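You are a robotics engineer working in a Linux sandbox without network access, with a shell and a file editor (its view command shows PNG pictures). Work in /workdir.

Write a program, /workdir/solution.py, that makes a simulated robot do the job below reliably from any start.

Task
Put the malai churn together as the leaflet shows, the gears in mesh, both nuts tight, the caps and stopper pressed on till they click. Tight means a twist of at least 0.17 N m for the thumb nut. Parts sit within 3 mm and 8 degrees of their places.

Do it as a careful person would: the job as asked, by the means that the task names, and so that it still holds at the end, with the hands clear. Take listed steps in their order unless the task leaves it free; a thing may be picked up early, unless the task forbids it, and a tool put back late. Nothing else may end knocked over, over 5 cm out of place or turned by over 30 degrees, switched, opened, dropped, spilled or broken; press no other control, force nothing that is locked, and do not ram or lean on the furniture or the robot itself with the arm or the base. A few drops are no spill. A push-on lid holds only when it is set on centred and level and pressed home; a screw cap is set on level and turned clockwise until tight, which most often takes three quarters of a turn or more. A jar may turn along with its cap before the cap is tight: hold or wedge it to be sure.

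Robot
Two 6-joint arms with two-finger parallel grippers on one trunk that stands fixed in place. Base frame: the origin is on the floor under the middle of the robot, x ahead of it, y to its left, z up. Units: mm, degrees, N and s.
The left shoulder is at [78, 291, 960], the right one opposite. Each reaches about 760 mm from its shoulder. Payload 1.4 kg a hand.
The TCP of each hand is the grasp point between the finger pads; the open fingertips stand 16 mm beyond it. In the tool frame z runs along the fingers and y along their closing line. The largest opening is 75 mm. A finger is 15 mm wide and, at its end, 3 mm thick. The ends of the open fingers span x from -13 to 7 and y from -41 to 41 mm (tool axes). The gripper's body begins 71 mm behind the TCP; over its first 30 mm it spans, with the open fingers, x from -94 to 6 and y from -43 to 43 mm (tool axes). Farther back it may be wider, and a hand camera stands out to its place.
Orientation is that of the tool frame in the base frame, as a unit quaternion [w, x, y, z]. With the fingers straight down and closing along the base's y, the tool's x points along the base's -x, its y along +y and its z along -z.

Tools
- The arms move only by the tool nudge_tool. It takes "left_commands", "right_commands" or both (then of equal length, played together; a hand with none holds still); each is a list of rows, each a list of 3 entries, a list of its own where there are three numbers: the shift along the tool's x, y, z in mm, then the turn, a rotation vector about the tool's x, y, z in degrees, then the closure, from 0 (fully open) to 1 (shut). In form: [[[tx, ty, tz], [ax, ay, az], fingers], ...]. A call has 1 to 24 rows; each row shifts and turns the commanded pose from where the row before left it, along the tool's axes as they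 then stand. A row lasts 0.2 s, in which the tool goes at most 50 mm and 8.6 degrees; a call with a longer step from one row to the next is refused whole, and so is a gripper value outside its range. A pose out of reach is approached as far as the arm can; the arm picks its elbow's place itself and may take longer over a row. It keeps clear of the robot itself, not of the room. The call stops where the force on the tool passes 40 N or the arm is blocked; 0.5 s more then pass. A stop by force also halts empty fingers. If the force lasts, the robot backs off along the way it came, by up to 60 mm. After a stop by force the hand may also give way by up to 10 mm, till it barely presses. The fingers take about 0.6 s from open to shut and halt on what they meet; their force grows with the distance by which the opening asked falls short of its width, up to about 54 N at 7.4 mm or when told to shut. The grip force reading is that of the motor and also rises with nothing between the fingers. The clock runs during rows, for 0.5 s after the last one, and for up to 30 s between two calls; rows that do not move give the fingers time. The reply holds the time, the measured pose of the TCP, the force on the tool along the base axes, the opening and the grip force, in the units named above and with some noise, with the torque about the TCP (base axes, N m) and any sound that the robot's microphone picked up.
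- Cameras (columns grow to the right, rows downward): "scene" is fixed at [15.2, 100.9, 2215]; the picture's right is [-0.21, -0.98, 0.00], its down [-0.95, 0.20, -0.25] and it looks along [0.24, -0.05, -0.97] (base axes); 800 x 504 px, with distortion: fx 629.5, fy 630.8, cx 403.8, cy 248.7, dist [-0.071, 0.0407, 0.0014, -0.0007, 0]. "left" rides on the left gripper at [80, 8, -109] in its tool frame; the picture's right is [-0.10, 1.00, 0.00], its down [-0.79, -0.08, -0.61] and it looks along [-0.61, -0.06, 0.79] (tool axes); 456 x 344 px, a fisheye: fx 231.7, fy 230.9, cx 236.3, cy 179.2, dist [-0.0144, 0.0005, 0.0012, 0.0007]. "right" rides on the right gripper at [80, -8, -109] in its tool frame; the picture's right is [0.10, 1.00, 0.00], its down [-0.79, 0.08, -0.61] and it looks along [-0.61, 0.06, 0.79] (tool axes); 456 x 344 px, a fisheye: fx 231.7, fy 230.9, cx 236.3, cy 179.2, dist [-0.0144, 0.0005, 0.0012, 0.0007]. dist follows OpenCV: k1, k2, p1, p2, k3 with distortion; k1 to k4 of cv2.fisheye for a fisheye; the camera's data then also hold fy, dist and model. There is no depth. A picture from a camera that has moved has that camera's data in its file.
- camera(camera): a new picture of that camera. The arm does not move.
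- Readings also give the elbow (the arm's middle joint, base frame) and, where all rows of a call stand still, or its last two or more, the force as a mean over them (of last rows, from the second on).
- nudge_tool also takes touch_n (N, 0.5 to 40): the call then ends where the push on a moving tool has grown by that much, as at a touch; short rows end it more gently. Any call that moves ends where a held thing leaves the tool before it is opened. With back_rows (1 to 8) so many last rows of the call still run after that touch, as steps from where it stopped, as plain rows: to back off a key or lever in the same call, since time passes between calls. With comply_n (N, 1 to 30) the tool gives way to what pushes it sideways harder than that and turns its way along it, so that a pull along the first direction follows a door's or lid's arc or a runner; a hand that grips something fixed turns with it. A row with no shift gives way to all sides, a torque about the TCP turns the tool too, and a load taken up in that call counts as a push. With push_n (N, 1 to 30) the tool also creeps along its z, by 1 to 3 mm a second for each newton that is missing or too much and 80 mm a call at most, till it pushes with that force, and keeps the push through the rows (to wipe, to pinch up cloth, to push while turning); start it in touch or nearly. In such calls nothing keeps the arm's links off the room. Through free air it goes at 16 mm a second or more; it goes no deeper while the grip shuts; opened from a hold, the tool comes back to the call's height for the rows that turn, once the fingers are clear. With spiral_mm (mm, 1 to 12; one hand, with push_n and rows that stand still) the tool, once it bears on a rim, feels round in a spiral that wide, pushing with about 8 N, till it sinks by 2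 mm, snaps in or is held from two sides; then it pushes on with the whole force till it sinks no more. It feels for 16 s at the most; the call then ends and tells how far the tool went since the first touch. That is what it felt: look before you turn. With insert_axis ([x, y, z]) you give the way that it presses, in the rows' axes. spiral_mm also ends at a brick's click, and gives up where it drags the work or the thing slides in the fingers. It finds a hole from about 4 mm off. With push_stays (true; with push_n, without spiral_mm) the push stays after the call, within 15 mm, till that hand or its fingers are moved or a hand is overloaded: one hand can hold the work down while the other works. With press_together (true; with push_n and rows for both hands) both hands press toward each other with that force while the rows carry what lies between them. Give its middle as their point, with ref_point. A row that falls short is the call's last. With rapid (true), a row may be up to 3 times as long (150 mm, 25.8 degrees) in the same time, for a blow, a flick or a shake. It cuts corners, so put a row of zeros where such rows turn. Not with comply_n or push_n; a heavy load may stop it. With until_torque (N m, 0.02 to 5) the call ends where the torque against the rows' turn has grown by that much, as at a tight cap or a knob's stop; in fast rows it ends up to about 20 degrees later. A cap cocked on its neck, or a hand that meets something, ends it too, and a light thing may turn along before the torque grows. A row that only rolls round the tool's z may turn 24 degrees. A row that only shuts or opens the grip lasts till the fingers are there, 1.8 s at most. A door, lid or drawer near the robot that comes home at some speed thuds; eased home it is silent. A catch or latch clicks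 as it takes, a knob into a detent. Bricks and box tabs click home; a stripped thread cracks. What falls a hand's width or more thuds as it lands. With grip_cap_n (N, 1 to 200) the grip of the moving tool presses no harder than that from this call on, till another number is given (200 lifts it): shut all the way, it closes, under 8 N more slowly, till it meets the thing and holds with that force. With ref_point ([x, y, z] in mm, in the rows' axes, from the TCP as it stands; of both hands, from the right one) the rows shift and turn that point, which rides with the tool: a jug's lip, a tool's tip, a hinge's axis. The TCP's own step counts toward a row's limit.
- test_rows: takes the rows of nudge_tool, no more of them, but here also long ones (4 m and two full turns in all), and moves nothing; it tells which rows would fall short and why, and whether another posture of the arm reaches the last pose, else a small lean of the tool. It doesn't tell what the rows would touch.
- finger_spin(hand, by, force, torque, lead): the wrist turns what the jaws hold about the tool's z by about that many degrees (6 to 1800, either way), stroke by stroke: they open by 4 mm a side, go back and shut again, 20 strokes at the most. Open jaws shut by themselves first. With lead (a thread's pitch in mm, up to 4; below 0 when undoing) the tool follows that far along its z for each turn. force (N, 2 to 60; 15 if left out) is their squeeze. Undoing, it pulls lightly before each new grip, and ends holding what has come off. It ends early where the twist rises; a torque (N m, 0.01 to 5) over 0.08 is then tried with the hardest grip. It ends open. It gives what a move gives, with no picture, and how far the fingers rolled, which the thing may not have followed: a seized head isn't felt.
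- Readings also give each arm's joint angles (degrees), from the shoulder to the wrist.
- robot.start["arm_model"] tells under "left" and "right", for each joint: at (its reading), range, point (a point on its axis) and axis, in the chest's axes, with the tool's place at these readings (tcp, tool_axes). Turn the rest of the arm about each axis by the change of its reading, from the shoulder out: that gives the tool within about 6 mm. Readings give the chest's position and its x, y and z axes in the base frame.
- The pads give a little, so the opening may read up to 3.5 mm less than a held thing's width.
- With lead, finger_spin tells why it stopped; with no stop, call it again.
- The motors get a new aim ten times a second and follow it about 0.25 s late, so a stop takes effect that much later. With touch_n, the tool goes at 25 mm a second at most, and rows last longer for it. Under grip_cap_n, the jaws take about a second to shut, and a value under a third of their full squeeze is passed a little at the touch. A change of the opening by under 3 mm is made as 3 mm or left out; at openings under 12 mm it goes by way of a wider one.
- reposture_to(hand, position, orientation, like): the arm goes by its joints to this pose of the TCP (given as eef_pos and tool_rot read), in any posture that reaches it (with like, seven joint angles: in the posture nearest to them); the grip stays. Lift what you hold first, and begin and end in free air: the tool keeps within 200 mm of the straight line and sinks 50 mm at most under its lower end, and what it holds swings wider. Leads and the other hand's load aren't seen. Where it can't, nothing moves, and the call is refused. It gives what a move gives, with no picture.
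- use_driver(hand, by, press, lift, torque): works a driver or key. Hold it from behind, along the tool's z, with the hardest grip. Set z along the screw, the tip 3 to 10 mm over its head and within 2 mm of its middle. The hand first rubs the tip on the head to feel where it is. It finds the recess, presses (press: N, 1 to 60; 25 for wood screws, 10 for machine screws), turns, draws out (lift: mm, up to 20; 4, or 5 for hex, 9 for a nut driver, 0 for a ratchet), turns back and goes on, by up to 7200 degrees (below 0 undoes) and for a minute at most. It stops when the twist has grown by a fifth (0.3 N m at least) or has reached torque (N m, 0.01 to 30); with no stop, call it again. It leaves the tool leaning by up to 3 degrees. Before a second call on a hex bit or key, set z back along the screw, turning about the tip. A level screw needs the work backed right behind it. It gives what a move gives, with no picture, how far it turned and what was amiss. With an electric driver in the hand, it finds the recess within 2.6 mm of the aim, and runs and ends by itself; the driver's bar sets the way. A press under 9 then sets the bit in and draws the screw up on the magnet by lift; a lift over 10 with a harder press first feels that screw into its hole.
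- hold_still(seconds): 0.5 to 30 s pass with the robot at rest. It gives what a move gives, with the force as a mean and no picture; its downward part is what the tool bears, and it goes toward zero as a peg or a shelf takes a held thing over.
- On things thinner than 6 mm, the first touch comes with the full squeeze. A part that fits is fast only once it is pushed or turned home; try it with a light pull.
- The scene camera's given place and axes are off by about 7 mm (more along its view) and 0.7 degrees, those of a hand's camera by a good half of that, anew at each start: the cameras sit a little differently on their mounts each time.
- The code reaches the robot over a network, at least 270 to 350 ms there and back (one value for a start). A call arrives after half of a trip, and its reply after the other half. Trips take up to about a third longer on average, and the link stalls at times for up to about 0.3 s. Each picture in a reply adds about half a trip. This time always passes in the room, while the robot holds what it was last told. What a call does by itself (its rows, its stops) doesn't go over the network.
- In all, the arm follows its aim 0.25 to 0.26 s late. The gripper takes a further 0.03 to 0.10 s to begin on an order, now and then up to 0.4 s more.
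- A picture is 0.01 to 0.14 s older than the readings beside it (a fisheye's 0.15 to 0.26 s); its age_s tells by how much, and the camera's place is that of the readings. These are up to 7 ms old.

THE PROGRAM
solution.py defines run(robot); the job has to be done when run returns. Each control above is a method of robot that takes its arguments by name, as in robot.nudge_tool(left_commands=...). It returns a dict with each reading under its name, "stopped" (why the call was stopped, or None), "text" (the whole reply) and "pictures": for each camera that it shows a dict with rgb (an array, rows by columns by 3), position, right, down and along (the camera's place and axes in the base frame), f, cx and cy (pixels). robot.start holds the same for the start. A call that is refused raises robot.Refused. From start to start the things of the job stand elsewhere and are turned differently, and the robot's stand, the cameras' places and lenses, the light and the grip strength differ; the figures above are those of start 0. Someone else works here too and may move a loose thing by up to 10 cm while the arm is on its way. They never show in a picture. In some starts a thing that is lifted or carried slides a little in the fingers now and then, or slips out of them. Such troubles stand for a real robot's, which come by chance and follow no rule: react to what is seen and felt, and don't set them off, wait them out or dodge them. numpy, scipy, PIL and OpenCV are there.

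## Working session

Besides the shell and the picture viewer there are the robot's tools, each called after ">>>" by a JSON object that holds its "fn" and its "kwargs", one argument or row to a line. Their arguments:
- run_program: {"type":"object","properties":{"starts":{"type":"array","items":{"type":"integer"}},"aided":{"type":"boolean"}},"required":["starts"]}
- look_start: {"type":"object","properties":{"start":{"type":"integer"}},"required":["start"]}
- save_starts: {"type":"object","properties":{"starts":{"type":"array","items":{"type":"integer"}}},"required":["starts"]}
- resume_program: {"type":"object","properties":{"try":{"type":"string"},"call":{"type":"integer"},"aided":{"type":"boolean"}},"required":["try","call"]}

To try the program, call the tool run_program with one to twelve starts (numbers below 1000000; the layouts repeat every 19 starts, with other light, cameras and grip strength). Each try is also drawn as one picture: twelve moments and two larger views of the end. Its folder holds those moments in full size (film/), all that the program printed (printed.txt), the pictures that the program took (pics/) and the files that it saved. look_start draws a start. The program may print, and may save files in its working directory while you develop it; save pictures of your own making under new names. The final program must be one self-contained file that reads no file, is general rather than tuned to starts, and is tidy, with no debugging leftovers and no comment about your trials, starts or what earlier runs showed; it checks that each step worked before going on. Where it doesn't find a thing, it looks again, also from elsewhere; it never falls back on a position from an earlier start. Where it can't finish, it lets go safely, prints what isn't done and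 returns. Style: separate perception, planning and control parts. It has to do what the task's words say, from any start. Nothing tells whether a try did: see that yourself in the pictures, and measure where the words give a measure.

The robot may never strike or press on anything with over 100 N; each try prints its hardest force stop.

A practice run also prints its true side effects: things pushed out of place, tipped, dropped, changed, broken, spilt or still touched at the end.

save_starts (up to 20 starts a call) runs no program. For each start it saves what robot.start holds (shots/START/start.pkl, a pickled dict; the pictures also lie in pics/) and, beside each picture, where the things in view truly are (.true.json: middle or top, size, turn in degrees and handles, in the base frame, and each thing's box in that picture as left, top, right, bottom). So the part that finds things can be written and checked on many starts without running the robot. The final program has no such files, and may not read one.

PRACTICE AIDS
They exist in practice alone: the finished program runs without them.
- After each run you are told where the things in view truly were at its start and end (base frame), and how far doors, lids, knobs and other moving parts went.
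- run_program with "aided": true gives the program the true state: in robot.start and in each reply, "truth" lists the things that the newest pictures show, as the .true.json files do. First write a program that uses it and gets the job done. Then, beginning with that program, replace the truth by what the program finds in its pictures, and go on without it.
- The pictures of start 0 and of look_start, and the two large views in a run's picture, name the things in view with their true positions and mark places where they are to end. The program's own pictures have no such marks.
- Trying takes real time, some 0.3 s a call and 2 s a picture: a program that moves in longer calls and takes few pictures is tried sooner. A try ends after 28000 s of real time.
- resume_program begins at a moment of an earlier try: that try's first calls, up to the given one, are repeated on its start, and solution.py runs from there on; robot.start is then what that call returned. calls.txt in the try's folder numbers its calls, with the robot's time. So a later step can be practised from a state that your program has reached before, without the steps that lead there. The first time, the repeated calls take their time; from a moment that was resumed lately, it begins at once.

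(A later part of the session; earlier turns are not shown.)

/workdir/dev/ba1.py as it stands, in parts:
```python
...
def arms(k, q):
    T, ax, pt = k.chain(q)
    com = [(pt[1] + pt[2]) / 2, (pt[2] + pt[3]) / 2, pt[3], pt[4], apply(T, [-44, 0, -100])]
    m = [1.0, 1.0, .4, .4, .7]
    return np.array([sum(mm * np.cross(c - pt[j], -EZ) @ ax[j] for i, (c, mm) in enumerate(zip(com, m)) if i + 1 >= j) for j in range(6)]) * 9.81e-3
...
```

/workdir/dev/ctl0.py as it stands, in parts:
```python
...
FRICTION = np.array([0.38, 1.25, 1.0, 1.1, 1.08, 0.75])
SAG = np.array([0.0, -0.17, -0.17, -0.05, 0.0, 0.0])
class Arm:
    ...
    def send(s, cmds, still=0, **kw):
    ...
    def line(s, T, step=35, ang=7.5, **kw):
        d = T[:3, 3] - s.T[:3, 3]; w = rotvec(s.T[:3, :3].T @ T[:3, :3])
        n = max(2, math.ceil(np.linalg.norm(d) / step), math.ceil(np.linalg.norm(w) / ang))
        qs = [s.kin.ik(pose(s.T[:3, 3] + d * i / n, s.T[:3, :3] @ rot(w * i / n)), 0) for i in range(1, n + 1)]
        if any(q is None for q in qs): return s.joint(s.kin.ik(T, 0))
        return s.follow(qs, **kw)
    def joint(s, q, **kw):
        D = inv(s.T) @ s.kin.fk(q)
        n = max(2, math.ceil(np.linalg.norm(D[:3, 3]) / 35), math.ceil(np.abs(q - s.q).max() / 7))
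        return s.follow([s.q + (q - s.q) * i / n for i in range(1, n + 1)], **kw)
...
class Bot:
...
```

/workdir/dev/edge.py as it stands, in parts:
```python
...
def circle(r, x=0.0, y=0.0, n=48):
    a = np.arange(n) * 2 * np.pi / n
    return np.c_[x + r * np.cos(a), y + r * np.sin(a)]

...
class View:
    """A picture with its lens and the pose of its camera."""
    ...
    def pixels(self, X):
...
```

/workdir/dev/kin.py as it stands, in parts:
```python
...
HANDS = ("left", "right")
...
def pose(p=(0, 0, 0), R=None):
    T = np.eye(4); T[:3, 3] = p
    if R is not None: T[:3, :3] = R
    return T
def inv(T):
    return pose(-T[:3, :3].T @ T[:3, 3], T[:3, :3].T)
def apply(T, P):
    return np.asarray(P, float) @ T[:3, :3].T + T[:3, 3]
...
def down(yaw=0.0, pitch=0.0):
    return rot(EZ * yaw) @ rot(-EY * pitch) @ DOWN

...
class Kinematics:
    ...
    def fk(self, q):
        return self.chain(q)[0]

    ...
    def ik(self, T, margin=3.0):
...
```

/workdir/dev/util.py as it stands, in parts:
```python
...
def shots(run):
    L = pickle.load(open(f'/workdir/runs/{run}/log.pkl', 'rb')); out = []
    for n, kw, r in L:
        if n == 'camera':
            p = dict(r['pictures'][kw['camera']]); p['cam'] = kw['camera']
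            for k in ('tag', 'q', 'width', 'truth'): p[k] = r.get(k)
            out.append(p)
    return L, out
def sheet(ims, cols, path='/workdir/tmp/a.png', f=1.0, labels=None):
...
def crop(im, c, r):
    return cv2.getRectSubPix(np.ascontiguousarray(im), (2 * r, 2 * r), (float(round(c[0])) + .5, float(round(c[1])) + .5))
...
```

>>> {"fn": "run_program", "kwargs": {
  "starts": [4,12],
  "aided": true
}}

```text
start 4: the program ran to its end; ended at 323 s after 324 calls; force stops 0; side effects: none; picture: runs/007_start4/film.png
truly, at the start (base frame, mm): churn pot middle [396.0, 43.0, 792.0], turned -43.0 degrees; churn spindle middle [337.0, 266.0, 810.0], turned -90.0 degrees; churn paddle middle [262.0, 431.0, 751.0], turned 116.0 degrees; churn paddle middle [347.0, 431.0, 759.0], turned 88.0 degrees; paddle spacer middle [422.0, 455.0, 754.0], turned 98.0 degrees; churn lid middle [494.0, 337.0, 769.0], turned -90.0 degrees; brass bush middle [405.0, -334.0, 757.0], turned 164.0 degrees; small gear middle [410.0, -198.0, 759.0], turned 94.0 degrees; thrust ring middle [474.0, -279.0, 752.0], turned 29.0 degrees; crank gear middle [549.0, -227.0, 771.0], turned -113.0 degrees; axle cap middle [263.0, -317.0, 747.0], turned -82.0 degrees; spindle cap middle [382.0, -257.0, 757.0], turned -89.0 degrees; filler stopper middle [322.0, -334.0, 758.0], turned -152.0 degrees; thumb nut middle [313.0, -215.0, 757.0], turned 119.0 degrees; thumb nut middle [419.0, -291.0, 757.0], turned -160.0 degrees; gear board middle [422.0, -244.0, 745.0], turned -89.0 degrees
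truly, at the end (base frame, mm): churn pot middle [396.0, 43.0, 792.0], turned -43.0 degrees; churn spindle middle [337.0, 266.0, 810.0], turned -90.0 degrees; churn paddle middle [262.0, 431.0, 751.0], turned 116.0 degrees; churn paddle middle [347.0, 431.0, 759.0], turned 88.0 degrees; paddle spacer middle [422.0, 455.0, 754.0], turned 98.0 degrees; churn lid middle [494.0, 337.0, 769.0], turned -90.0 degrees; brass bush middle [405.0, -334.0, 757.0], turned 164.0 degrees; small gear middle [410.0, -198.0, 759.0], turned 94.0 degrees; thrust ring middle [474.0, -279.0, 752.0], turned 29.0 degrees; crank gear middle [549.0, -227.0, 771.0], turned -113.0 degrees; axle cap middle [263.0, -317.0, 747.0], turned -82.0 degrees; spindle cap middle [382.0, -257.0, 757.0], turned -89.0 degrees; filler stopper middle [322.0, -334.0, 758.0], turned -152.0 degrees; thumb nut middle [313.0, -215.0, 757.0], turned 119.0 degrees; thumb nut middle [419.0, -291.0, 757.0], turned -160.0 degrees; churn leaflet middle [690.0, 115.0, 873.0], turned -88.0 degrees

start 12: the program ran to its end; ended at 319 s after 324 calls; force stops 0; side effects: none; picture: runs/007_start12/film.png
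truly, at the start (base frame, mm): churn pot middle [363.0, 14.0, 792.0], turned -145.0 degrees; churn spindle middle [249.0, 200.0, 810.0], turned -92.0 degrees; churn paddle middle [211.0, 266.0, 759.0], turned -144.0 degrees; churn paddle middle [302.0, 308.0, 759.0], turned -92.0 degrees; paddle spacer middle [269.0, 415.0, 744.0], turned 89.0 degrees; churn lid middle [493.0, 318.0, 767.0], turned -134.0 degrees; brass bush middle [397.0, -363.0, 757.0], turned -119.0 degrees; small gear middle [455.0, -311.0, 759.0], turned 29.0 degrees; thrust ring middle [213.0, -369.0, 742.0], turned -158.0 degrees; crank gear middle [490.0, -229.0, 771.0], turned 30.0 degrees; axle cap middle [399.0, -307.0, 757.0], turned 101.0 degrees; spindle cap middle [235.0, -281.0, 757.0], turned 116.0 degrees; filler stopper middle [344.0, -286.0, 758.0], turned 66.0 degrees; thumb nut middle [278.0, -312.0, 757.0], turned 175.0 degrees; thumb nut middle [493.0, -369.0, 757.0], turned -46.0 degrees; gear board middle [366.0, -303.0, 745.0], turned -91.0 degrees
truly, at the end (base frame, mm): churn pot middle [363.0, 14.0, 792.0], turned -145.0 degrees; churn spindle middle [249.0, 200.0, 810.0], turned -92.0 degrees; churn paddle middle [211.0, 266.0, 759.0], turned -144.0 degrees; churn paddle middle [302.0, 308.0, 759.0], turned -92.0 degrees; paddle spacer middle [269.0, 415.0, 744.0], turned 89.0 degrees; churn lid middle [493.0, 318.0, 767.0], turned -134.0 degrees; brass bush middle [397.0, -363.0, 757.0], turned -119.0 degrees; small gear middle [455.0, -311.0, 759.0], turned 29.0 degrees; thrust ring middle [213.0, -369.0, 742.0], turned -158.0 degrees; crank gear middle [490.0, -229.0, 771.0], turned 30.0 degrees; axle cap middle [399.0, -307.0, 757.0], turned 101.0 degrees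; spindle cap middle [235.0, -281.0, 757.0], turned 116.0 degrees; filler stopper middle [344.0, -286.0, 758.0], turned 66.0 degrees; thumb nut middle [278.0, -312.0, 757.0], turned 175.0 degrees; thumb nut middle [493.0, -369.0, 757.0], turned -46.0 degrees; churn leaflet middle [651.0, -45.0, 873.0], turned -90.0 degrees
```

```bash
cd /workdir; cat > dev/a4.py <<'E'
import sys; sys.path.insert(0,'dev')
from util import *
ims=[]
for r in ('007_start4','007_start12'):
    L,S=shots(r); ims+=[s['rgb'][::-1,::-1] for s in S if s['tag']=='leaf']
sheet(ims,4,f=1.0)
E
python3 dev/a4.py
```

```text
(no output)
```

View /workdir/tmp/a.png

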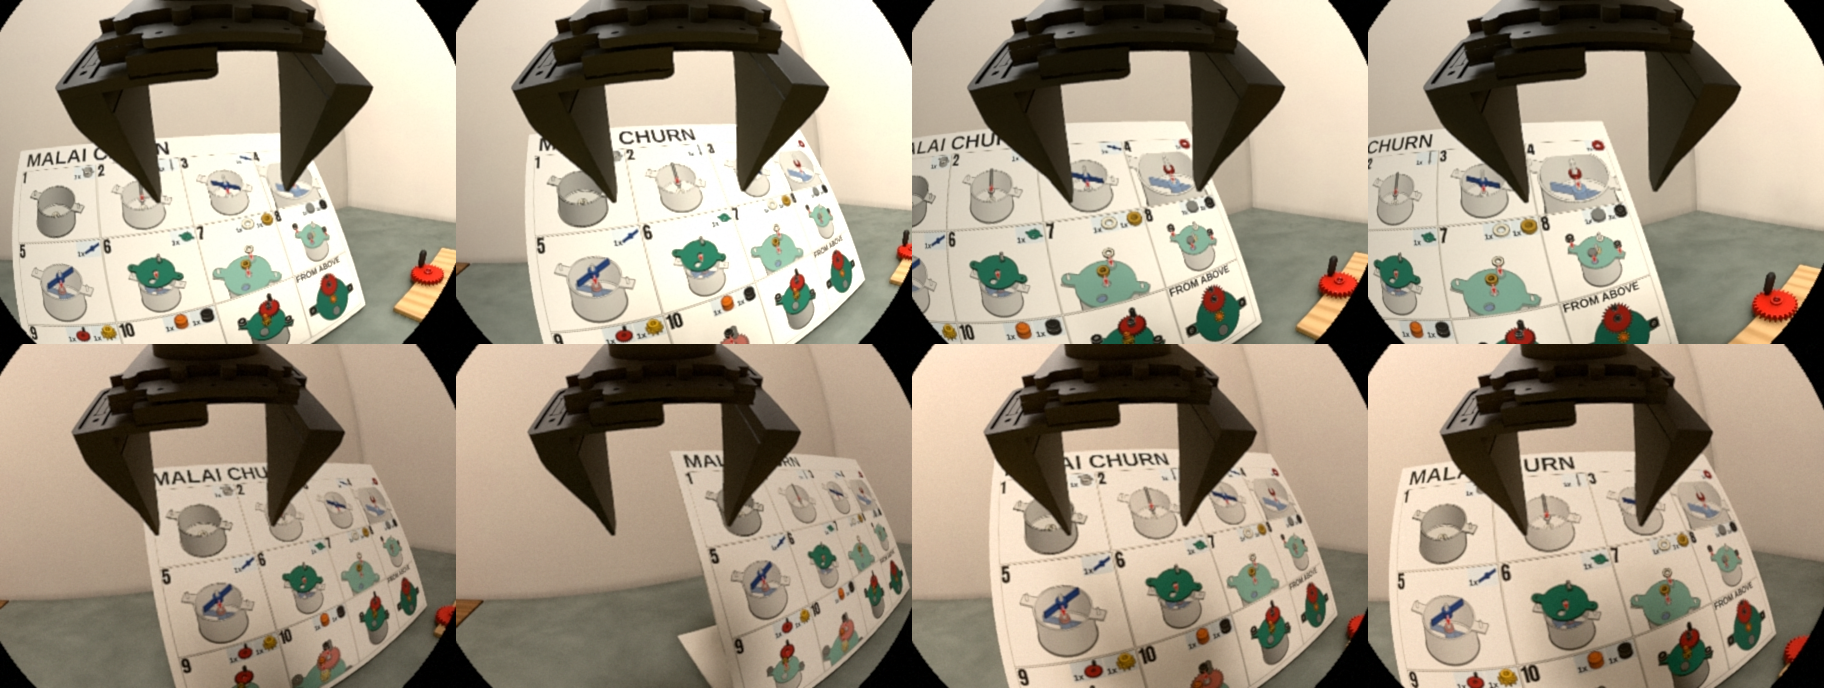

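```bash
cd /workdir; cat > dev/a4.py <<'E'
import sys; sys.path.insert(0,'dev')
from util import *
L,S=shots('007_start4'); ims=[s['rgb'][::-1,::-1] for s in S if s['tag']=='leaf']
L,S=shots('007_start12'); ims+=[s['rgb'][::-1,::-1] for s in S if s['tag']=='leaf']
sheet([crop(ims[1],(125,280),52),crop(ims[7],(88,278),52),crop(ims[2],(180,182),52),crop(ims[3],(205,175),52),crop(ims[3],(130,270),52),crop(ims[3],(235,265),52)],3,f=5)
E
python3 dev/a4.py
```

```text
(no output)
```

View /workdir/tmp/a.png

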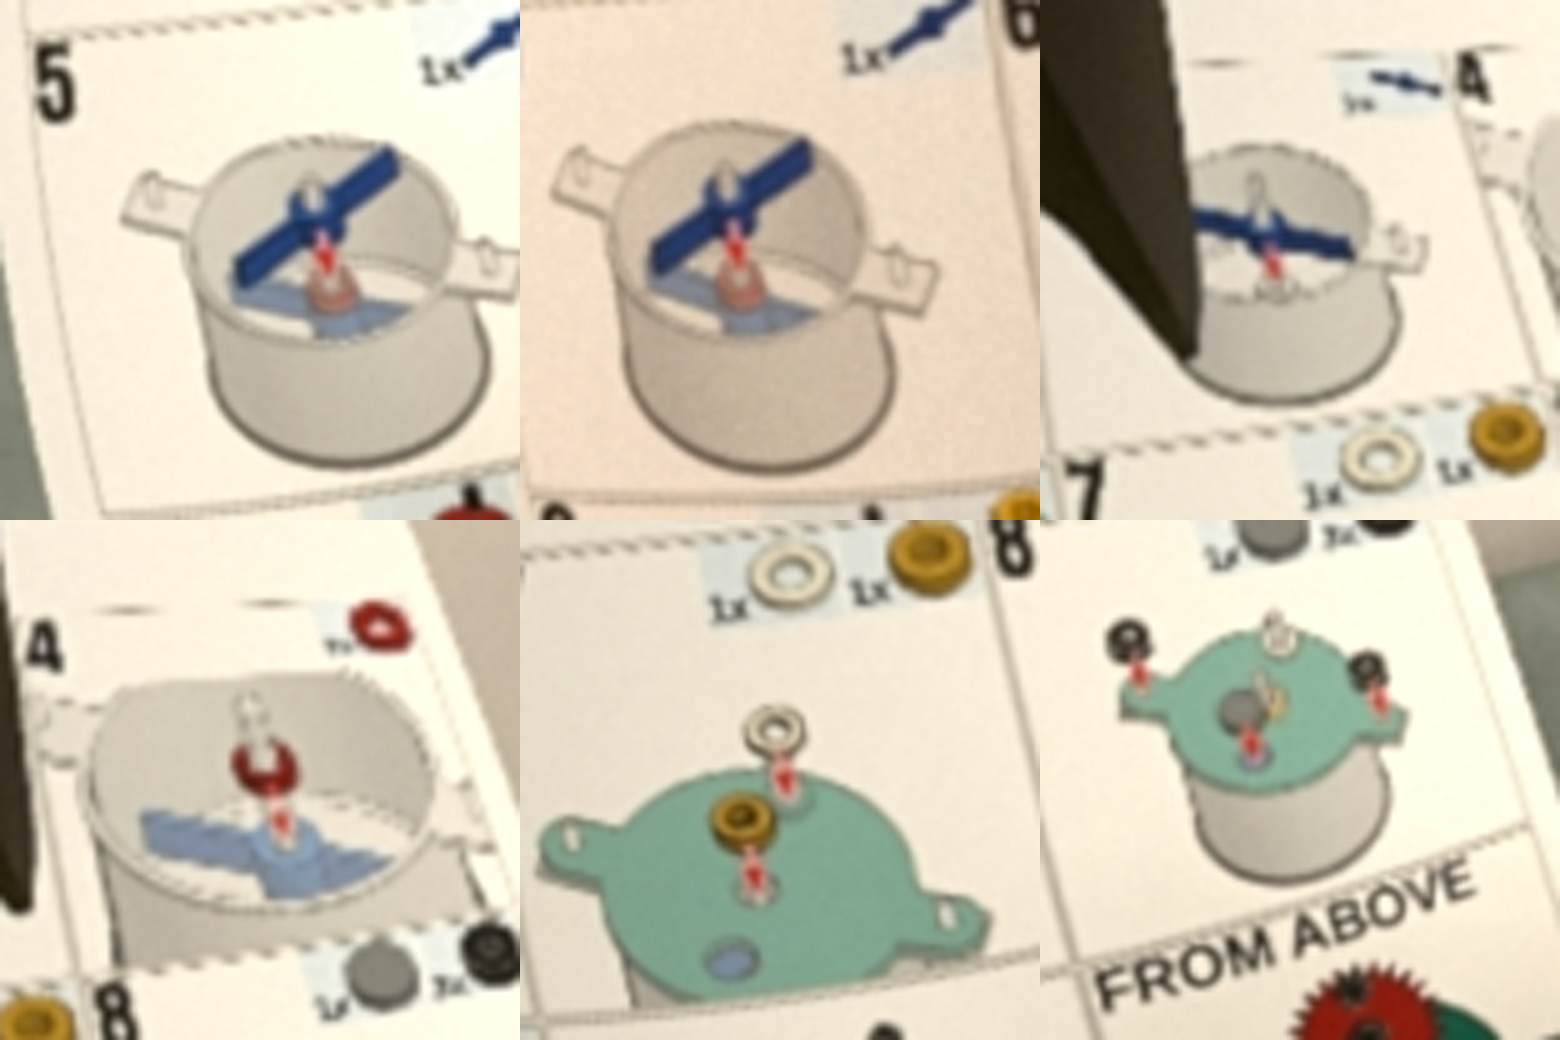

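```bash
cd /workdir; cat > dev/a5.py <<'E'
import sys; sys.path.insert(0,'dev')
from util import *
import matplotlib; 
E
python3 -c "import matplotlib" ; cat > dev/a5.py <<'E'
import sys; sys.path.insert(0,'dev')
from util import *
def unproj(v, uv):
    e=(uv-v.c)/v.f; d=np.linalg.norm(e,axis=1); t=d.copy()
    for i in range(5): t=d/np.polyval(np.r_[v.dist[::-1],1],t*t)
    return np.c_[e/d[:,None]*np.sin(t)[:,None],np.cos(t)]
for run in ('007_start4','007_start12'):
    L,S=shots(run); st=L[0][2]; k=Kinematics(st['arm_model']['right'],np.array([0,0,960.]))
    cm=[]; 
    for n,kw,r in L:
        if 'qcmd' in r: qc=r['qcmd']; last=r
        if n=='camera': cm.append((qc[kw['camera']],last))
    for j in range(6):
        I=[i for i,s in enumerate(S) if s['tag']==('sweep',j)]
        v=View(S[I[0]]); g0=cv2.cvtColor(v.rgb,cv2.COLOR_RGB2GRAY)
        m=(cv2.erode((g0>60).astype(np.uint8),np.ones((25,25)))*0+1).astype(np.uint8); m[125:]=0; m&=cv2.erode(v.valid,np.ones((25,25)))
        p0=cv2.goodFeaturesToTrack(g0,150,.01,8,mask=m)[:,0]
        d=unproj(v,p0)@v.T[:3,:3].T; W=v.T[:3,3]+d*((752-v.T[2,3])/d[:,2])[:,None]
        q0=S[I[0]]['q']['right']; C=inv(k.fk(q0))@v.T
        out=[]
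        for i in I:
            q=S[i]['q']['right']
            pr=lambda a: v.pixels(apply(inv(k.fk(q0+np.eye(6)[j]*a)@C),W))
            p1,ok,_=cv2.calcOpticalFlowPyrLK(g0,cv2.cvtColor(S[i]['rgb'],cv2.COLOR_RGB2GRAY),p0,None,winSize=(15,15))
            a=least_squares(lambda a:(pr(a[0])-p1).ravel(),[0.],loss='cauchy',f_scale=.3).x[0]
            out.append([cm[i][0][j]-q0[j],q[j]-q0[j],a,a-(q[j]-q0[j])])
        o=np.array(out).T
        print(run,'joint',j+1); print(' cmd ',o[0]); print(' read',o[1]); print(' true',o[2]); print(' diff',o[3])
E
python3 dev/a5.py
```

```text
007_start4 joint 1
 cmd  [ 0.18 -0.05 -0.29 -0.53 -0.76 -1.   -1.23 -1.47 -1.71 -1.94 -2.18 -1.94 -1.71 -1.47 -1.23 -1.   -0.76 -0.53 -0.29 -0.05  0.18 -1.  ]
 read [ 0.   -0.01 -0.2  -0.35 -0.36 -0.45 -0.7  -0.91 -1.15 -1.48 -1.75 -1.74 -1.61 -1.48 -1.43 -1.42 -1.05 -1.01 -0.81 -0.45 -0.22 -0.58]
 true [-0.    0.02  0.02  0.01 -0.01 -0.11 -0.38 -0.6  -0.9  -1.23 -1.51 -1.52 -1.53 -1.52 -1.54 -1.52 -1.14 -1.07 -0.84 -0.47 -0.21 -0.27]
 diff [-0.    0.03  0.22  0.35  0.35  0.35  0.32  0.31  0.25  0.25  0.24  0.22  0.08 -0.03 -0.1  -0.09 -0.08 -0.06 -0.03 -0.02  0.01  0.31]
007_start4 joint 2
 cmd  [ 1.42  1.01  0.6   0.19 -0.22 -0.63 -1.04 -1.45 -1.86 -2.27 -2.68 -2.27 -1.86 -1.45 -1.04 -0.63 -0.22  0.19  0.6   1.01  1.42 -0.63]
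 read [ 0.    0.02 -0.    0.01 -0.05 -0.04 -0.09 -0.11 -0.16 -0.14 -0.67 -0.68 -0.69 -0.67 -0.67 -0.63 -0.59 -0.59 -0.57 -0.24  0.09  0.  ]
 true [-0.   -0.    0.01 -0.   -0.01 -0.03 -0.07 -0.1  -0.16 -0.21 -0.77 -0.8  -0.83 -0.85 -0.86 -0.87 -0.9  -0.88 -0.86 -0.53 -0.18 -0.18]
 diff [-0.   -0.02  0.01 -0.01  0.04  0.02  0.02  0.01  0.   -0.07 -0.1  -0.12 -0.14 -0.18 -0.18 -0.24 -0.31 -0.29 -0.29 -0.29 -0.27 -0.18]
007_start4 joint 3
 cmd  [ 1.1   0.74  0.38  0.02 -0.34 -0.7  -1.06 -1.42 -1.78 -2.14 -2.5  -2.14 -1.78 -1.42 -1.06 -0.7  -0.34  0.02  0.38  0.74  1.1  -0.7 ]
 read [ 0.    0.05  0.04  0.01 -0.01 -0.09 -0.62 -0.71 -1.15 -1.6  -1.72 -1.9  -1.9  -1.85 -1.83 -1.53 -1.23 -0.77 -0.46  0.19  0.28 -0.23]
 true [-0.    0.04  0.05  0.05  0.03 -0.04 -0.57 -0.67 -1.11 -1.55 -1.66 -1.91 -1.93 -1.93 -1.9  -1.53 -1.27 -0.81 -0.46  0.18  0.27 -0.14]
 diff [-0.   -0.01  0.    0.04  0.04  0.05  0.05  0.03  0.04  0.04  0.06 -0.01 -0.03 -0.08 -0.06  0.   -0.04 -0.04 -0.   -0.01 -0.01  0.09]
007_start4 joint 4
 cmd  [ 1.1   0.72  0.34 -0.04 -0.42 -0.8  -1.18 -1.56 -1.94 -2.32 -2.7  -2.32 -1.94 -1.56 -1.18 -0.8  -0.42 -0.04  0.34  0.72  1.1  -0.8 ]
 read [ 0.   -0.02 -0.18 -0.15 -0.23 -0.26 -0.25 -0.51 -0.61 -1.31 -1.32 -1.36 -1.35 -1.36 -1.3  -1.23 -1.23 -1.12 -0.46 -0.46  0.05 -0.21]
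 true [-0.   -0.02 -0.03 -0.04 -0.06 -0.08 -0.1  -0.33 -0.46 -1.19 -1.22 -1.3  -1.31 -1.33 -1.35 -1.37 -1.39 -1.38 -0.71 -0.72 -0.27 -0.28]
 diff [-0.   -0.01  0.15  0.11  0.17  0.19  0.14  0.18  0.16  0.11  0.11  0.06  0.04  0.02 -0.04 -0.14 -0.16 -0.26 -0.26 -0.25 -0.32 -0.06]
007_start4 joint 5
 cmd  [ 1.23  0.86  0.48  0.11 -0.27 -0.65 -1.02 -1.4  -1.77 -2.15 -2.53 -2.15 -1.77 -1.4  -1.02 -0.65 -0.27  0.11  0.48  0.86  1.23 -0.65]
 read [ 0.   -0.02 -0.06 -0.11 -0.11 -0.21 -0.32 -0.34 -0.65 -1.01 -1.34 -1.33 -1.33 -1.32 -1.21 -1.12 -1.09 -1.   -0.54 -0.52 -0.03 -0.31]
 true [ 0.    0.04  0.03  0.03  0.04  0.02 -0.    0.01 -0.28 -0.62 -0.95 -0.98 -0.97 -0.99 -0.98 -0.97 -0.97 -0.96 -0.49 -0.48  0.01 -0.01]
 diff [0.   0.06 0.09 0.14 0.15 0.23 0.31 0.35 0.38 0.39 0.39 0.36 0.36 0.32 0.24 0.15 0.12 0.05 0.05 0.04 0.04 0.3 ]
007_start4 joint 6
 cmd  [ 0.71  0.4   0.09 -0.22 -0.53 -0.84 -1.15 -1.46 -1.77 -2.08 -2.39 -2.08 -1.77 -1.46 -1.15 -0.84 -0.53 -0.22  0.09  0.4   0.71 -0.84]
 read [ 0.    0.06 -0.03 -0.03 -0.06 -0.07 -0.25 -0.43 -0.64 -1.27 -1.33 -1.33 -1.29 -1.26 -1.25 -1.18 -1.18 -0.93 -0.66 -0.43 -0.11 -0.21]
 true [ 0.    0.01  0.09  0.07  0.11  0.11 -0.07 -0.24 -0.45 -1.13 -1.13 -1.17 -1.17 -1.21 -1.11 -1.12 -1.15 -0.83 -0.48 -0.19  0.16  0.13]
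 diff [ 0.   -0.05  0.13  0.11  0.16  0.18  0.18  0.2   0.19  0.14  0.19  0.16  0.12  0.05  0.14  0.07  0.03  0.1   0.18  0.24  0.27  0.34]
007_start12 joint 1
 cmd  [ 0.31  0.08 -0.16 -0.4  -0.63 -0.87 -1.1  -1.34 -1.58 -1.81 -2.05 -1.81 -1.58 -1.34 -1.1  -0.87 -0.63 -0.4  -0.16  0.08  0.31 -0.87]
 read [ 0.   -0.01 -0.09 -0.18 -0.33 -0.38 -0.48 -0.75 -1.06 -1.4  -1.5  -1.5  -1.5  -1.44 -1.21 -1.16 -1.11 -0.73 -0.68 -0.26 -0.06 -0.46]
 true [ 0.   -0.01  0.02 -0.03  0.01 -0.01 -0.17 -0.37 -0.74 -0.99 -1.11 -1.12 -1.17 -1.15 -1.13 -1.15 -1.13 -0.73 -0.7  -0.35 -0.11 -0.12]
 diff [ 0.   -0.    0.11  0.16  0.34  0.37  0.3   0.39  0.32  0.41  0.4   0.38  0.33  0.29  0.08  0.01 -0.02  0.   -0.02 -0.09 -0.05  0.34]
007_start12 joint 2
 cmd  [ 1.36  0.95  0.54  0.13 -0.28 -0.69 -1.1  -1.51 -1.92 -2.33 -2.74 -2.33 -1.92 -1.51 -1.1  -0.69 -0.28  0.13  0.54  0.95  1.36 -0.69]
 read [ 0.   -0.01 -0.02 -0.04 -0.05 -0.11 -0.13 -0.15 -0.22 -0.27 -0.84 -0.83 -0.83 -0.84 -0.83 -0.81 -0.79 -0.71 -0.76 -0.51 -0.02 -0.12]
 true [-0.   -0.32 -0.09 -0.1  -0.03 -0.14 -0.18 -0.26 -0.25 -1.02 -0.87 -0.93 -1.6  -1.26 -1.07 -1.43 -1.63 -1.09 -1.09 -0.84 -0.36 -0.64]
 diff [-0.   -0.31 -0.07 -0.05  0.01 -0.04 -0.05 -0.11 -0.03 -0.75 -0.03 -0.1  -0.77 -0.42 -0.24 -0.62 -0.84 -0.38 -0.34 -0.33 -0.34 -0.52]
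007_start12 joint 3
 cmd  [ 1.12  0.76  0.4   0.04 -0.32 -0.68 -1.04 -1.4  -1.76 -2.12 -2.48 -2.12 -1.76 -1.4  -1.04 -0.68 -0.32  0.04  0.4   0.76  1.12 -0.68]
 read [ 0.    0.05  0.05  0.01 -0.02 -0.07 -0.6  -0.67 -1.27 -1.29 -1.93 -1.97 -1.97 -1.95 -1.9  -1.78 -1.41 -0.98 -0.92 -0.38  0.09  0.02]
 true [-0.   -0.    0.13  0.05  0.02 -0.01  0.08  0.34 -1.31 -0.52 -0.91 -0.18 -1.15 -0.19 -1.09 -1.92 -0.04  0.24 -0.96  0.02  0.06 -0.02]
 diff [-0.   -0.05  0.08  0.04  0.04  0.06  0.68  1.01 -0.05  0.77  1.03  1.79  0.81  1.76  0.81 -0.15  1.36  1.22 -0.03  0.41 -0.03 -0.03]
007_start12 joint 4
 cmd  [ 0.54  0.16 -0.22 -0.6  -0.98 -1.36 -1.74 -2.12 -2.5  -2.88 -3.26 -2.88 -2.5  -2.12 -1.74 -1.36 -0.98 -0.6  -0.22  0.16  0.54 -1.36]
 read [ 0.   -0.02 -0.13 -0.15 -0.24 -0.3  -0.29 -0.79 -0.81 -1.23 -1.55 -1.52 -1.51 -1.43 -1.42 -1.34 -1.27 -1.26 -0.93 -0.73 -0.31 -0.64]
 true [-0.   -0.04 -0.04 -0.1  -0.06  0.05 -0.19  0.21 -0.65 -1.06 -0.31 -0.1  -0.98 -1.58 -1.53 -1.39  0.2  -1.5  -1.28  0.43 -0.44 -0.16]
 diff [-0.   -0.02  0.09  0.05  0.18  0.36  0.1   1.    0.16  0.17  1.25  1.42  0.53 -0.15 -0.11 -0.05  1.46 -0.24 -0.35  1.16 -0.13  0.48]
007_start12 joint 5
 cmd  [ 0.88  0.5   0.13 -0.25 -0.63 -1.   -1.38 -1.75 -2.13 -2.51 -2.88 -2.51 -2.13 -1.75 -1.38 -1.   -0.63 -0.25  0.13  0.5   0.88 -1.  ]
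 read [ 0.   -0.   -0.1  -0.11 -0.2  -0.29 -0.29 -0.9  -0.88 -1.37 -2.   -2.   -1.98 -1.89 -1.81 -1.82 -1.69 -1.   -0.81 -0.6  -0.01 -0.3 ]
 true [ 0.   -0.08 -0.03  0.02  0.02 -0.01  0.   -0.6  -0.6  -1.19 -1.79 -1.78 -1.8  -1.79 -1.78 -1.79 -1.71 -1.04 -0.81 -0.68 -0.03 -0.05]
 diff [ 0.   -0.08  0.07  0.13  0.22  0.28  0.29  0.3   0.28  0.18  0.21  0.21  0.18  0.1   0.02  0.03 -0.02 -0.04 -0.01 -0.08 -0.02  0.25]
007_start12 joint 6
 cmd  [ 0.63  0.32  0.01 -0.3  -0.61 -0.92 -1.23 -1.54 -1.85 -2.16 -2.47 -2.16 -1.85 -1.54 -1.23 -0.92 -0.61 -0.3   0.01  0.32  0.63 -0.92]
 read [ 0.   -0.   -0.   -0.01 -0.12 -0.12 -0.24 -0.62 -0.82 -1.22 -1.61 -1.61 -1.6  -1.54 -1.49 -1.49 -1.18 -1.11 -0.83 -0.49 -0.14 -0.22]
 true [ 0.    0.   -0.45  0.07  0.04 -0.05 -0.04 -0.41 -0.79 -1.3  -1.45 -1.43 -1.66 -1.53 -1.76 -1.77 -1.52 -1.23 -0.83 -0.75 -0.34 -0.18]
 diff [ 0.    0.   -0.45  0.08  0.16  0.08  0.19  0.21  0.03 -0.08  0.16  0.18 -0.06  0.02 -0.27 -0.28 -0.34 -0.13  0.   -0.26 -0.21  0.04]Traceback (most recent call last):
  File "<string>", line 1, in <module>
    import matplotlib
ModuleNotFoundError: No module named 'matplotlib'
```

```bash
cd /workdir; cat > dev/p5.py <<'E'
def run(robot):
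    b = Bot(robot); rng = np.random.default_rng(1); out = []
    try:
        for h, P in (('right', [330, -150, 900]), ('left', [480, 330, 930])):
            a = b.arms[h]; q0 = a.kin.ik(pose(P, down(0, 0))); a.joint(q0)
            for mode, n in (('pulse', 50), ('step', 30), ('dither', 12)):
                for i in range(n):
                    a.send([a.q + SAG], 0); q = a.q.copy(); c = a.cmd.copy()
                    sg = np.where(rng.random(6) < .5 + .25 * np.clip(q0 - q, -2, 2), 1, -1)
                    if mode == 'pulse':
                        A = sg * (FRICTION + rng.uniform(-.1, 1.0, 6) * [.8, 1, 1, 1.5, 1.5, 1.5]); a.send([q + SAG + A, q + SAG], 0)
                    elif mode == 'step':
                        d = sg * rng.uniform(0, 2, 6); A = sg * FRICTION + d
                        a.send([q + SAG + sg * FRICTION * .9, q + SAG + sg * FRICTION + d * .5, q + SAG + sg * FRICTION + d * .85, q + SAG + A], 1)
                    else:
                        A = rng.uniform(-.6, .6, 6); m = 12
                        a.send([q + SAG + A + (-1) ** k * (FRICTION * .8 + (1 - k / m) * np.array([.8, 1.2, 1.2, 1.6, 1.6, 1.4])) for k in range(m)] + [q + SAG + A], 0)
                    q1 = a.q.copy(); c1 = a.cmd.copy(); a.send([a.q + SAG], 0)
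                    out.append((h, mode, c, q, A, c1, q1, a.q.copy()))
            a.joint(np.array([0, 10, 85, 80, 90, 0.]))
    finally:
        pickle.dump(out, open('out.pkl', 'wb'))
E
cat dev/kin.py dev/ctl0.py dev/p5.py > solution.py
```

```text
(no output)
```

>>> {"fn": "run_program", "kwargs": {
  "starts": [4,12]
}}

```text
start 4: the program ran to its end; ended at 749 s after 556 calls; force stops 0; side effects: none; picture: runs/008_start4/film.png
truly, at the start (base frame, mm): churn pot middle [396.0, 43.0, 792.0], turned -43.0 degrees; churn spindle middle [337.0, 266.0, 810.0], turned -90.0 degrees; churn paddle middle [262.0, 431.0, 751.0], turned 116.0 degrees; churn paddle middle [347.0, 431.0, 759.0], turned 88.0 degrees; paddle spacer middle [422.0, 455.0, 754.0], turned 98.0 degrees; churn lid middle [494.0, 337.0, 769.0], turned -90.0 degrees; brass bush middle [405.0, -334.0, 757.0], turned 164.0 degrees; small gear middle [410.0, -198.0, 759.0], turned 94.0 degrees; thrust ring middle [474.0, -279.0, 752.0], turned 29.0 degrees; crank gear middle [549.0, -227.0, 771.0], turned -113.0 degrees; axle cap middle [263.0, -317.0, 747.0], turned -82.0 degrees; spindle cap middle [382.0, -257.0, 757.0], turned -89.0 degrees; filler stopper middle [322.0, -334.0, 758.0], turned -152.0 degrees; thumb nut middle [313.0, -215.0, 757.0], turned 119.0 degrees; thumb nut middle [419.0, -291.0, 757.0], turned -160.0 degrees; gear board middle [422.0, -244.0, 745.0], turned -89.0 degrees
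truly, at the end (base frame, mm): churn pot middle [396.0, 43.0, 792.0], turned -43.0 degrees; churn spindle middle [337.0, 266.0, 810.0], turned -90.0 degrees; churn paddle middle [262.0, 431.0, 751.0], turned 116.0 degrees; churn paddle middle [347.0, 431.0, 759.0], turned 88.0 degrees; paddle spacer middle [422.0, 455.0, 754.0], turned 98.0 degrees; churn lid middle [494.0, 337.0, 769.0], turned -90.0 degrees; brass bush middle [405.0, -334.0, 757.0], turned 164.0 degrees; small gear middle [410.0, -198.0, 759.0], turned 94.0 degrees; thrust ring middle [474.0, -279.0, 752.0], turned 29.0 degrees; crank gear middle [549.0, -227.0, 771.0], turned -113.0 degrees; axle cap middle [263.0, -317.0, 747.0], turned -82.0 degrees; spindle cap middle [382.0, -257.0, 757.0], turned -89.0 degrees; filler stopper middle [322.0, -334.0, 758.0], turned -152.0 degrees; thumb nut middle [313.0, -215.0, 757.0], turned 119.0 degrees; thumb nut middle [419.0, -291.0, 757.0], turned -160.0 degrees; paddle board middle [426.0, 337.0, 754.0], turned -90.0 degrees

start 12: the program ran to its end; ended at 748 s after 556 calls; force stops 0; side effects: none; picture: runs/008_start12/film.png
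truly, at the start (base frame, mm): churn pot middle [363.0, 14.0, 792.0], turned -145.0 degrees; churn spindle middle [249.0, 200.0, 810.0], turned -92.0 degrees; churn paddle middle [211.0, 266.0, 759.0], turned -144.0 degrees; churn paddle middle [302.0, 308.0, 759.0], turned -92.0 degrees; paddle spacer middle [269.0, 415.0, 744.0], turned 89.0 degrees; churn lid middle [493.0, 318.0, 767.0], turned -134.0 degrees; brass bush middle [397.0, -363.0, 757.0], turned -119.0 degrees; small gear middle [455.0, -311.0, 759.0], turned 29.0 degrees; thrust ring middle [213.0, -369.0, 742.0], turned -158.0 degrees; crank gear middle [490.0, -229.0, 771.0], turned 30.0 degrees; axle cap middle [399.0, -307.0, 757.0], turned 101.0 degrees; spindle cap middle [235.0, -281.0, 757.0], turned 116.0 degrees; filler stopper middle [344.0, -286.0, 758.0], turned 66.0 degrees; thumb nut middle [278.0, -312.0, 757.0], turned 175.0 degrees; thumb nut middle [493.0, -369.0, 757.0], turned -46.0 degrees; gear board middle [366.0, -303.0, 745.0], turned -91.0 degrees
truly, at the end (base frame, mm): churn pot middle [363.0, 14.0, 792.0], turned -145.0 degrees; churn spindle middle [249.0, 200.0, 810.0], turned -92.0 degrees; churn paddle middle [211.0, 266.0, 759.0], turned -144.0 degrees; churn paddle middle [302.0, 308.0, 759.0], turned -92.0 degrees; paddle spacer middle [269.0, 415.0, 744.0], turned 89.0 degrees; churn lid middle [493.0, 318.0, 767.0], turned -134.0 degrees; brass bush middle [397.0, -363.0, 757.0], turned -119.0 degrees; small gear middle [455.0, -311.0, 759.0], turned 29.0 degrees; thrust ring middle [213.0, -369.0, 742.0], turned -158.0 degrees; crank gear middle [490.0, -229.0, 771.0], turned 30.0 degrees; axle cap middle [399.0, -307.0, 757.0], turned 101.0 degrees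; spindle cap middle [235.0, -281.0, 757.0], turned 116.0 degrees; filler stopper middle [344.0, -286.0, 758.0], turned 66.0 degrees; thumb nut middle [278.0, -312.0, 757.0], turned 175.0 degrees; thumb nut middle [493.0, -369.0, 757.0], turned -46.0 degrees; paddle board middle [341.0, 267.0, 754.0], turned -92.0 degrees
```

```bash
cd /workdir; cat >> dev/util.py <<'E'
COL = [(200, 0, 0), (0, 140, 0), (0, 0, 220), (200, 120, 0), (150, 0, 150), (0, 150, 150), (0, 0, 0), (120, 120, 120)]
def scatter(series, xr, yr, title='', size=(260, 230), grid=(.5, .5), lines=False):
    w, h = size; im = np.full((h, w, 3), 255, np.uint8)
    px = lambda x, y: (int((x - xr[0]) / (xr[1] - xr[0]) * (w - 1)), int((yr[1] - y) / (yr[1] - yr[0]) * (h - 1)))
    for x in np.arange(np.ceil(xr[0] / grid[0]), xr[1] / grid[0]) * grid[0]: cv2.line(im, px(x, yr[0]), px(x, yr[1]), (120,) * 3 if abs(x) < 1e-9 else (220,) * 3)
    for y in np.arange(np.ceil(yr[0] / grid[1]), yr[1] / grid[1]) * grid[1]: cv2.line(im, px(xr[0], y), px(xr[1], y), (120,) * 3 if abs(y) < 1e-9 else (220,) * 3)
    for k, (X, Y) in enumerate(series):
        P = [px(x, y) for x, y in zip(X, Y) if np.isfinite(x + y)]
        for p in P: cv2.circle(im, p, 2, COL[k % 8], -1)
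        if lines: cv2.polylines(im, [np.array(P)], False, COL[k % 8])
    cv2.putText(im, title, (4, 14), 0, .45, (0, 0, 0), 1); cv2.rectangle(im, (0, 0), (w - 1, h - 1), (0, 0, 0))
    return im
E
cat > dev/a6.py <<'E'
import sys; sys.path.insert(0,'dev')
from util import *
F=np.array([0.38, 1.25, 1.0, 1.1, 1.08, 0.75])
O=[pickle.load(open(f'runs/008_start{s}/out.pkl','rb')) for s in (4,12)]
ims=[]
for mode in ('pulse','step','dither'):
    for j in range(6):
        ser=[]
        for o in O:
            for h in HANDS:
                R=[r for r in o if r[0]==h and r[1]==mode]
                A=np.array([r[4][j] for r in R]); d=np.array([r[7][j]-r[3][j] for r in R]); e=np.array([r[5][j]-r[6][j] for r in R])
                ser.append((A,d) if mode=='pulse' else (A,e))
        ims.append(scatter(ser,(-3.2,3.2) if mode!='dither' else (-1,1),(-1.6,1.6) if mode!='dither' else (-.6,.6),f'{mode} j{j+1}',(300,300),(.5,.5) if mode!='dither' else (.2,.1)))
sheet(ims,6)
E
python3 dev/a6.py
```

```text
(no output)
```

View /workdir/tmp/a.png

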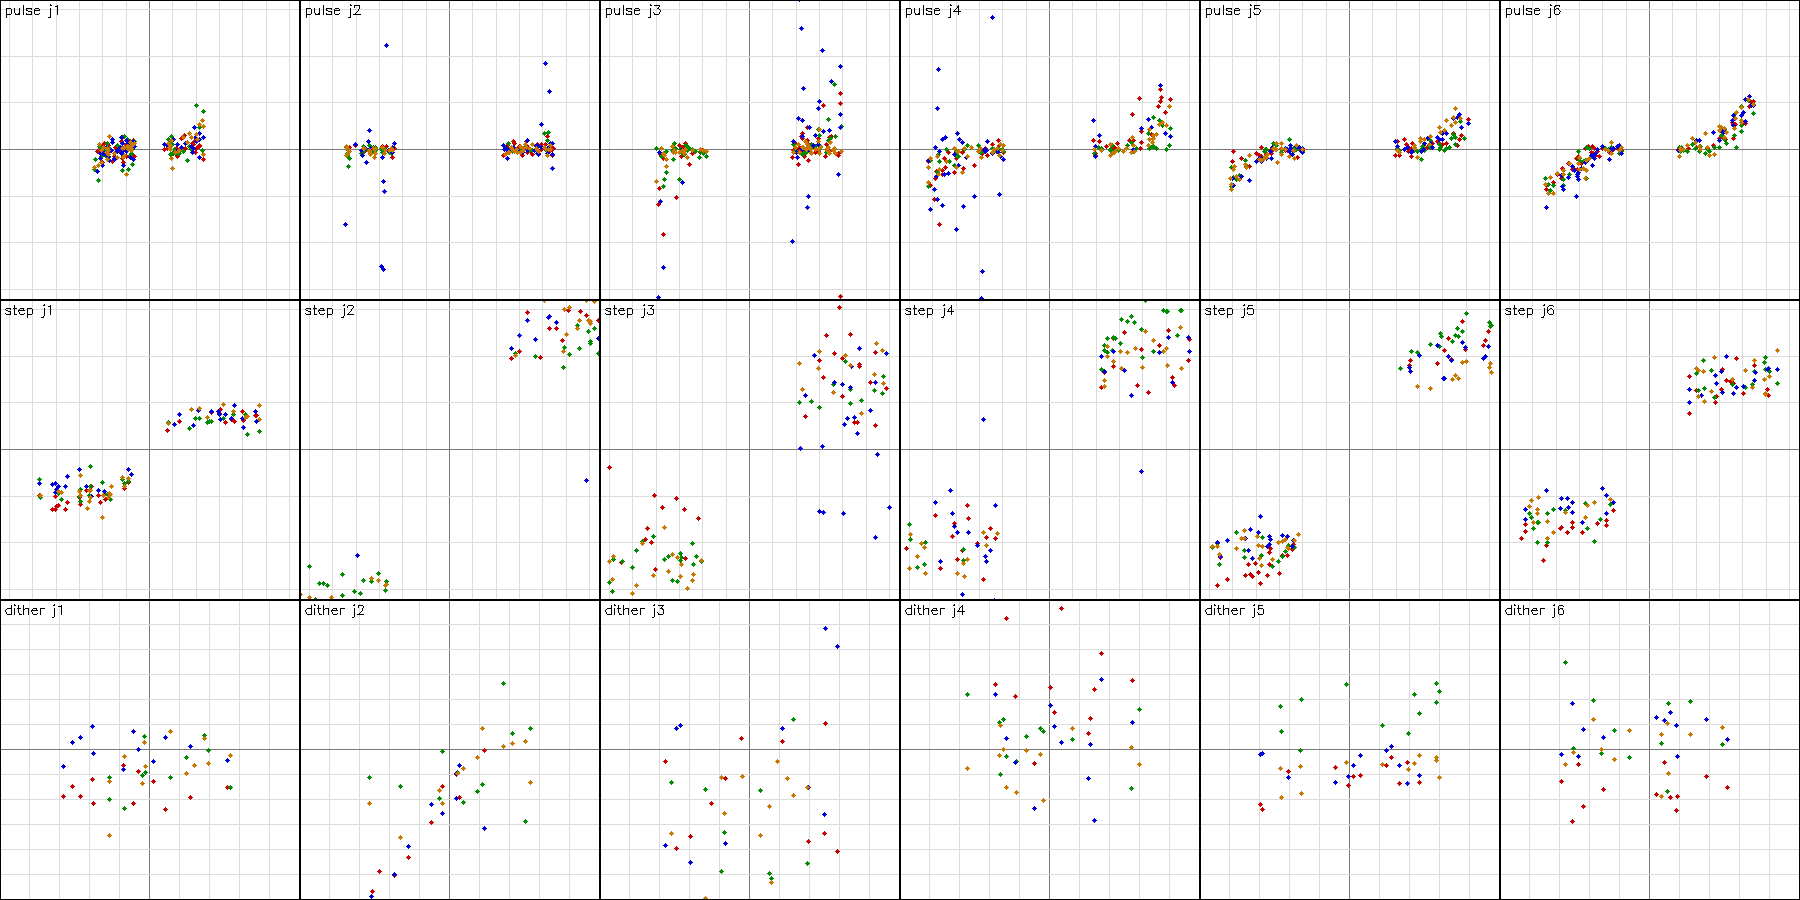

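```bash
cd /workdir; cat > dev/a6.py <<'E'
import sys; sys.path.insert(0,'dev')
from util import *
F=np.array([0.38, 1.25, 1.0, 1.1, 1.08, 0.75])
O=[pickle.load(open(f'runs/008_start{s}/out.pkl','rb')) for s in (4,12)]
ims=[]
for o,h in ((O[0],'right'),(O[1],'right'),(O[0],'left')):
    R=[r for r in o if r[0]==h and r[1]=='step']
    for j in range(6):
        A=np.array([r[4][j] for r in R]); q=np.array([r[6][j] for r in R]); e=np.array([r[5][j]-r[6][j] for r in R]); mv=np.array([abs(r[6][j]-r[3][j])>.4 for r in R])
        q=q-q.mean(); ser=[]
        for m in (mv&(A>0),mv&(A<0)):
            i=np.argsort(q[m]); ser.append((q[m][i],(np.abs(e[m])-F[j])[i]))
        ims.append(scatter(ser,(-2.5,2.5),(-1,1),f'j{j+1}',(300,250),(.5,.2),True))
sheet(ims,6)
E
python3 dev/a6.py
```

```text
(no output)
```

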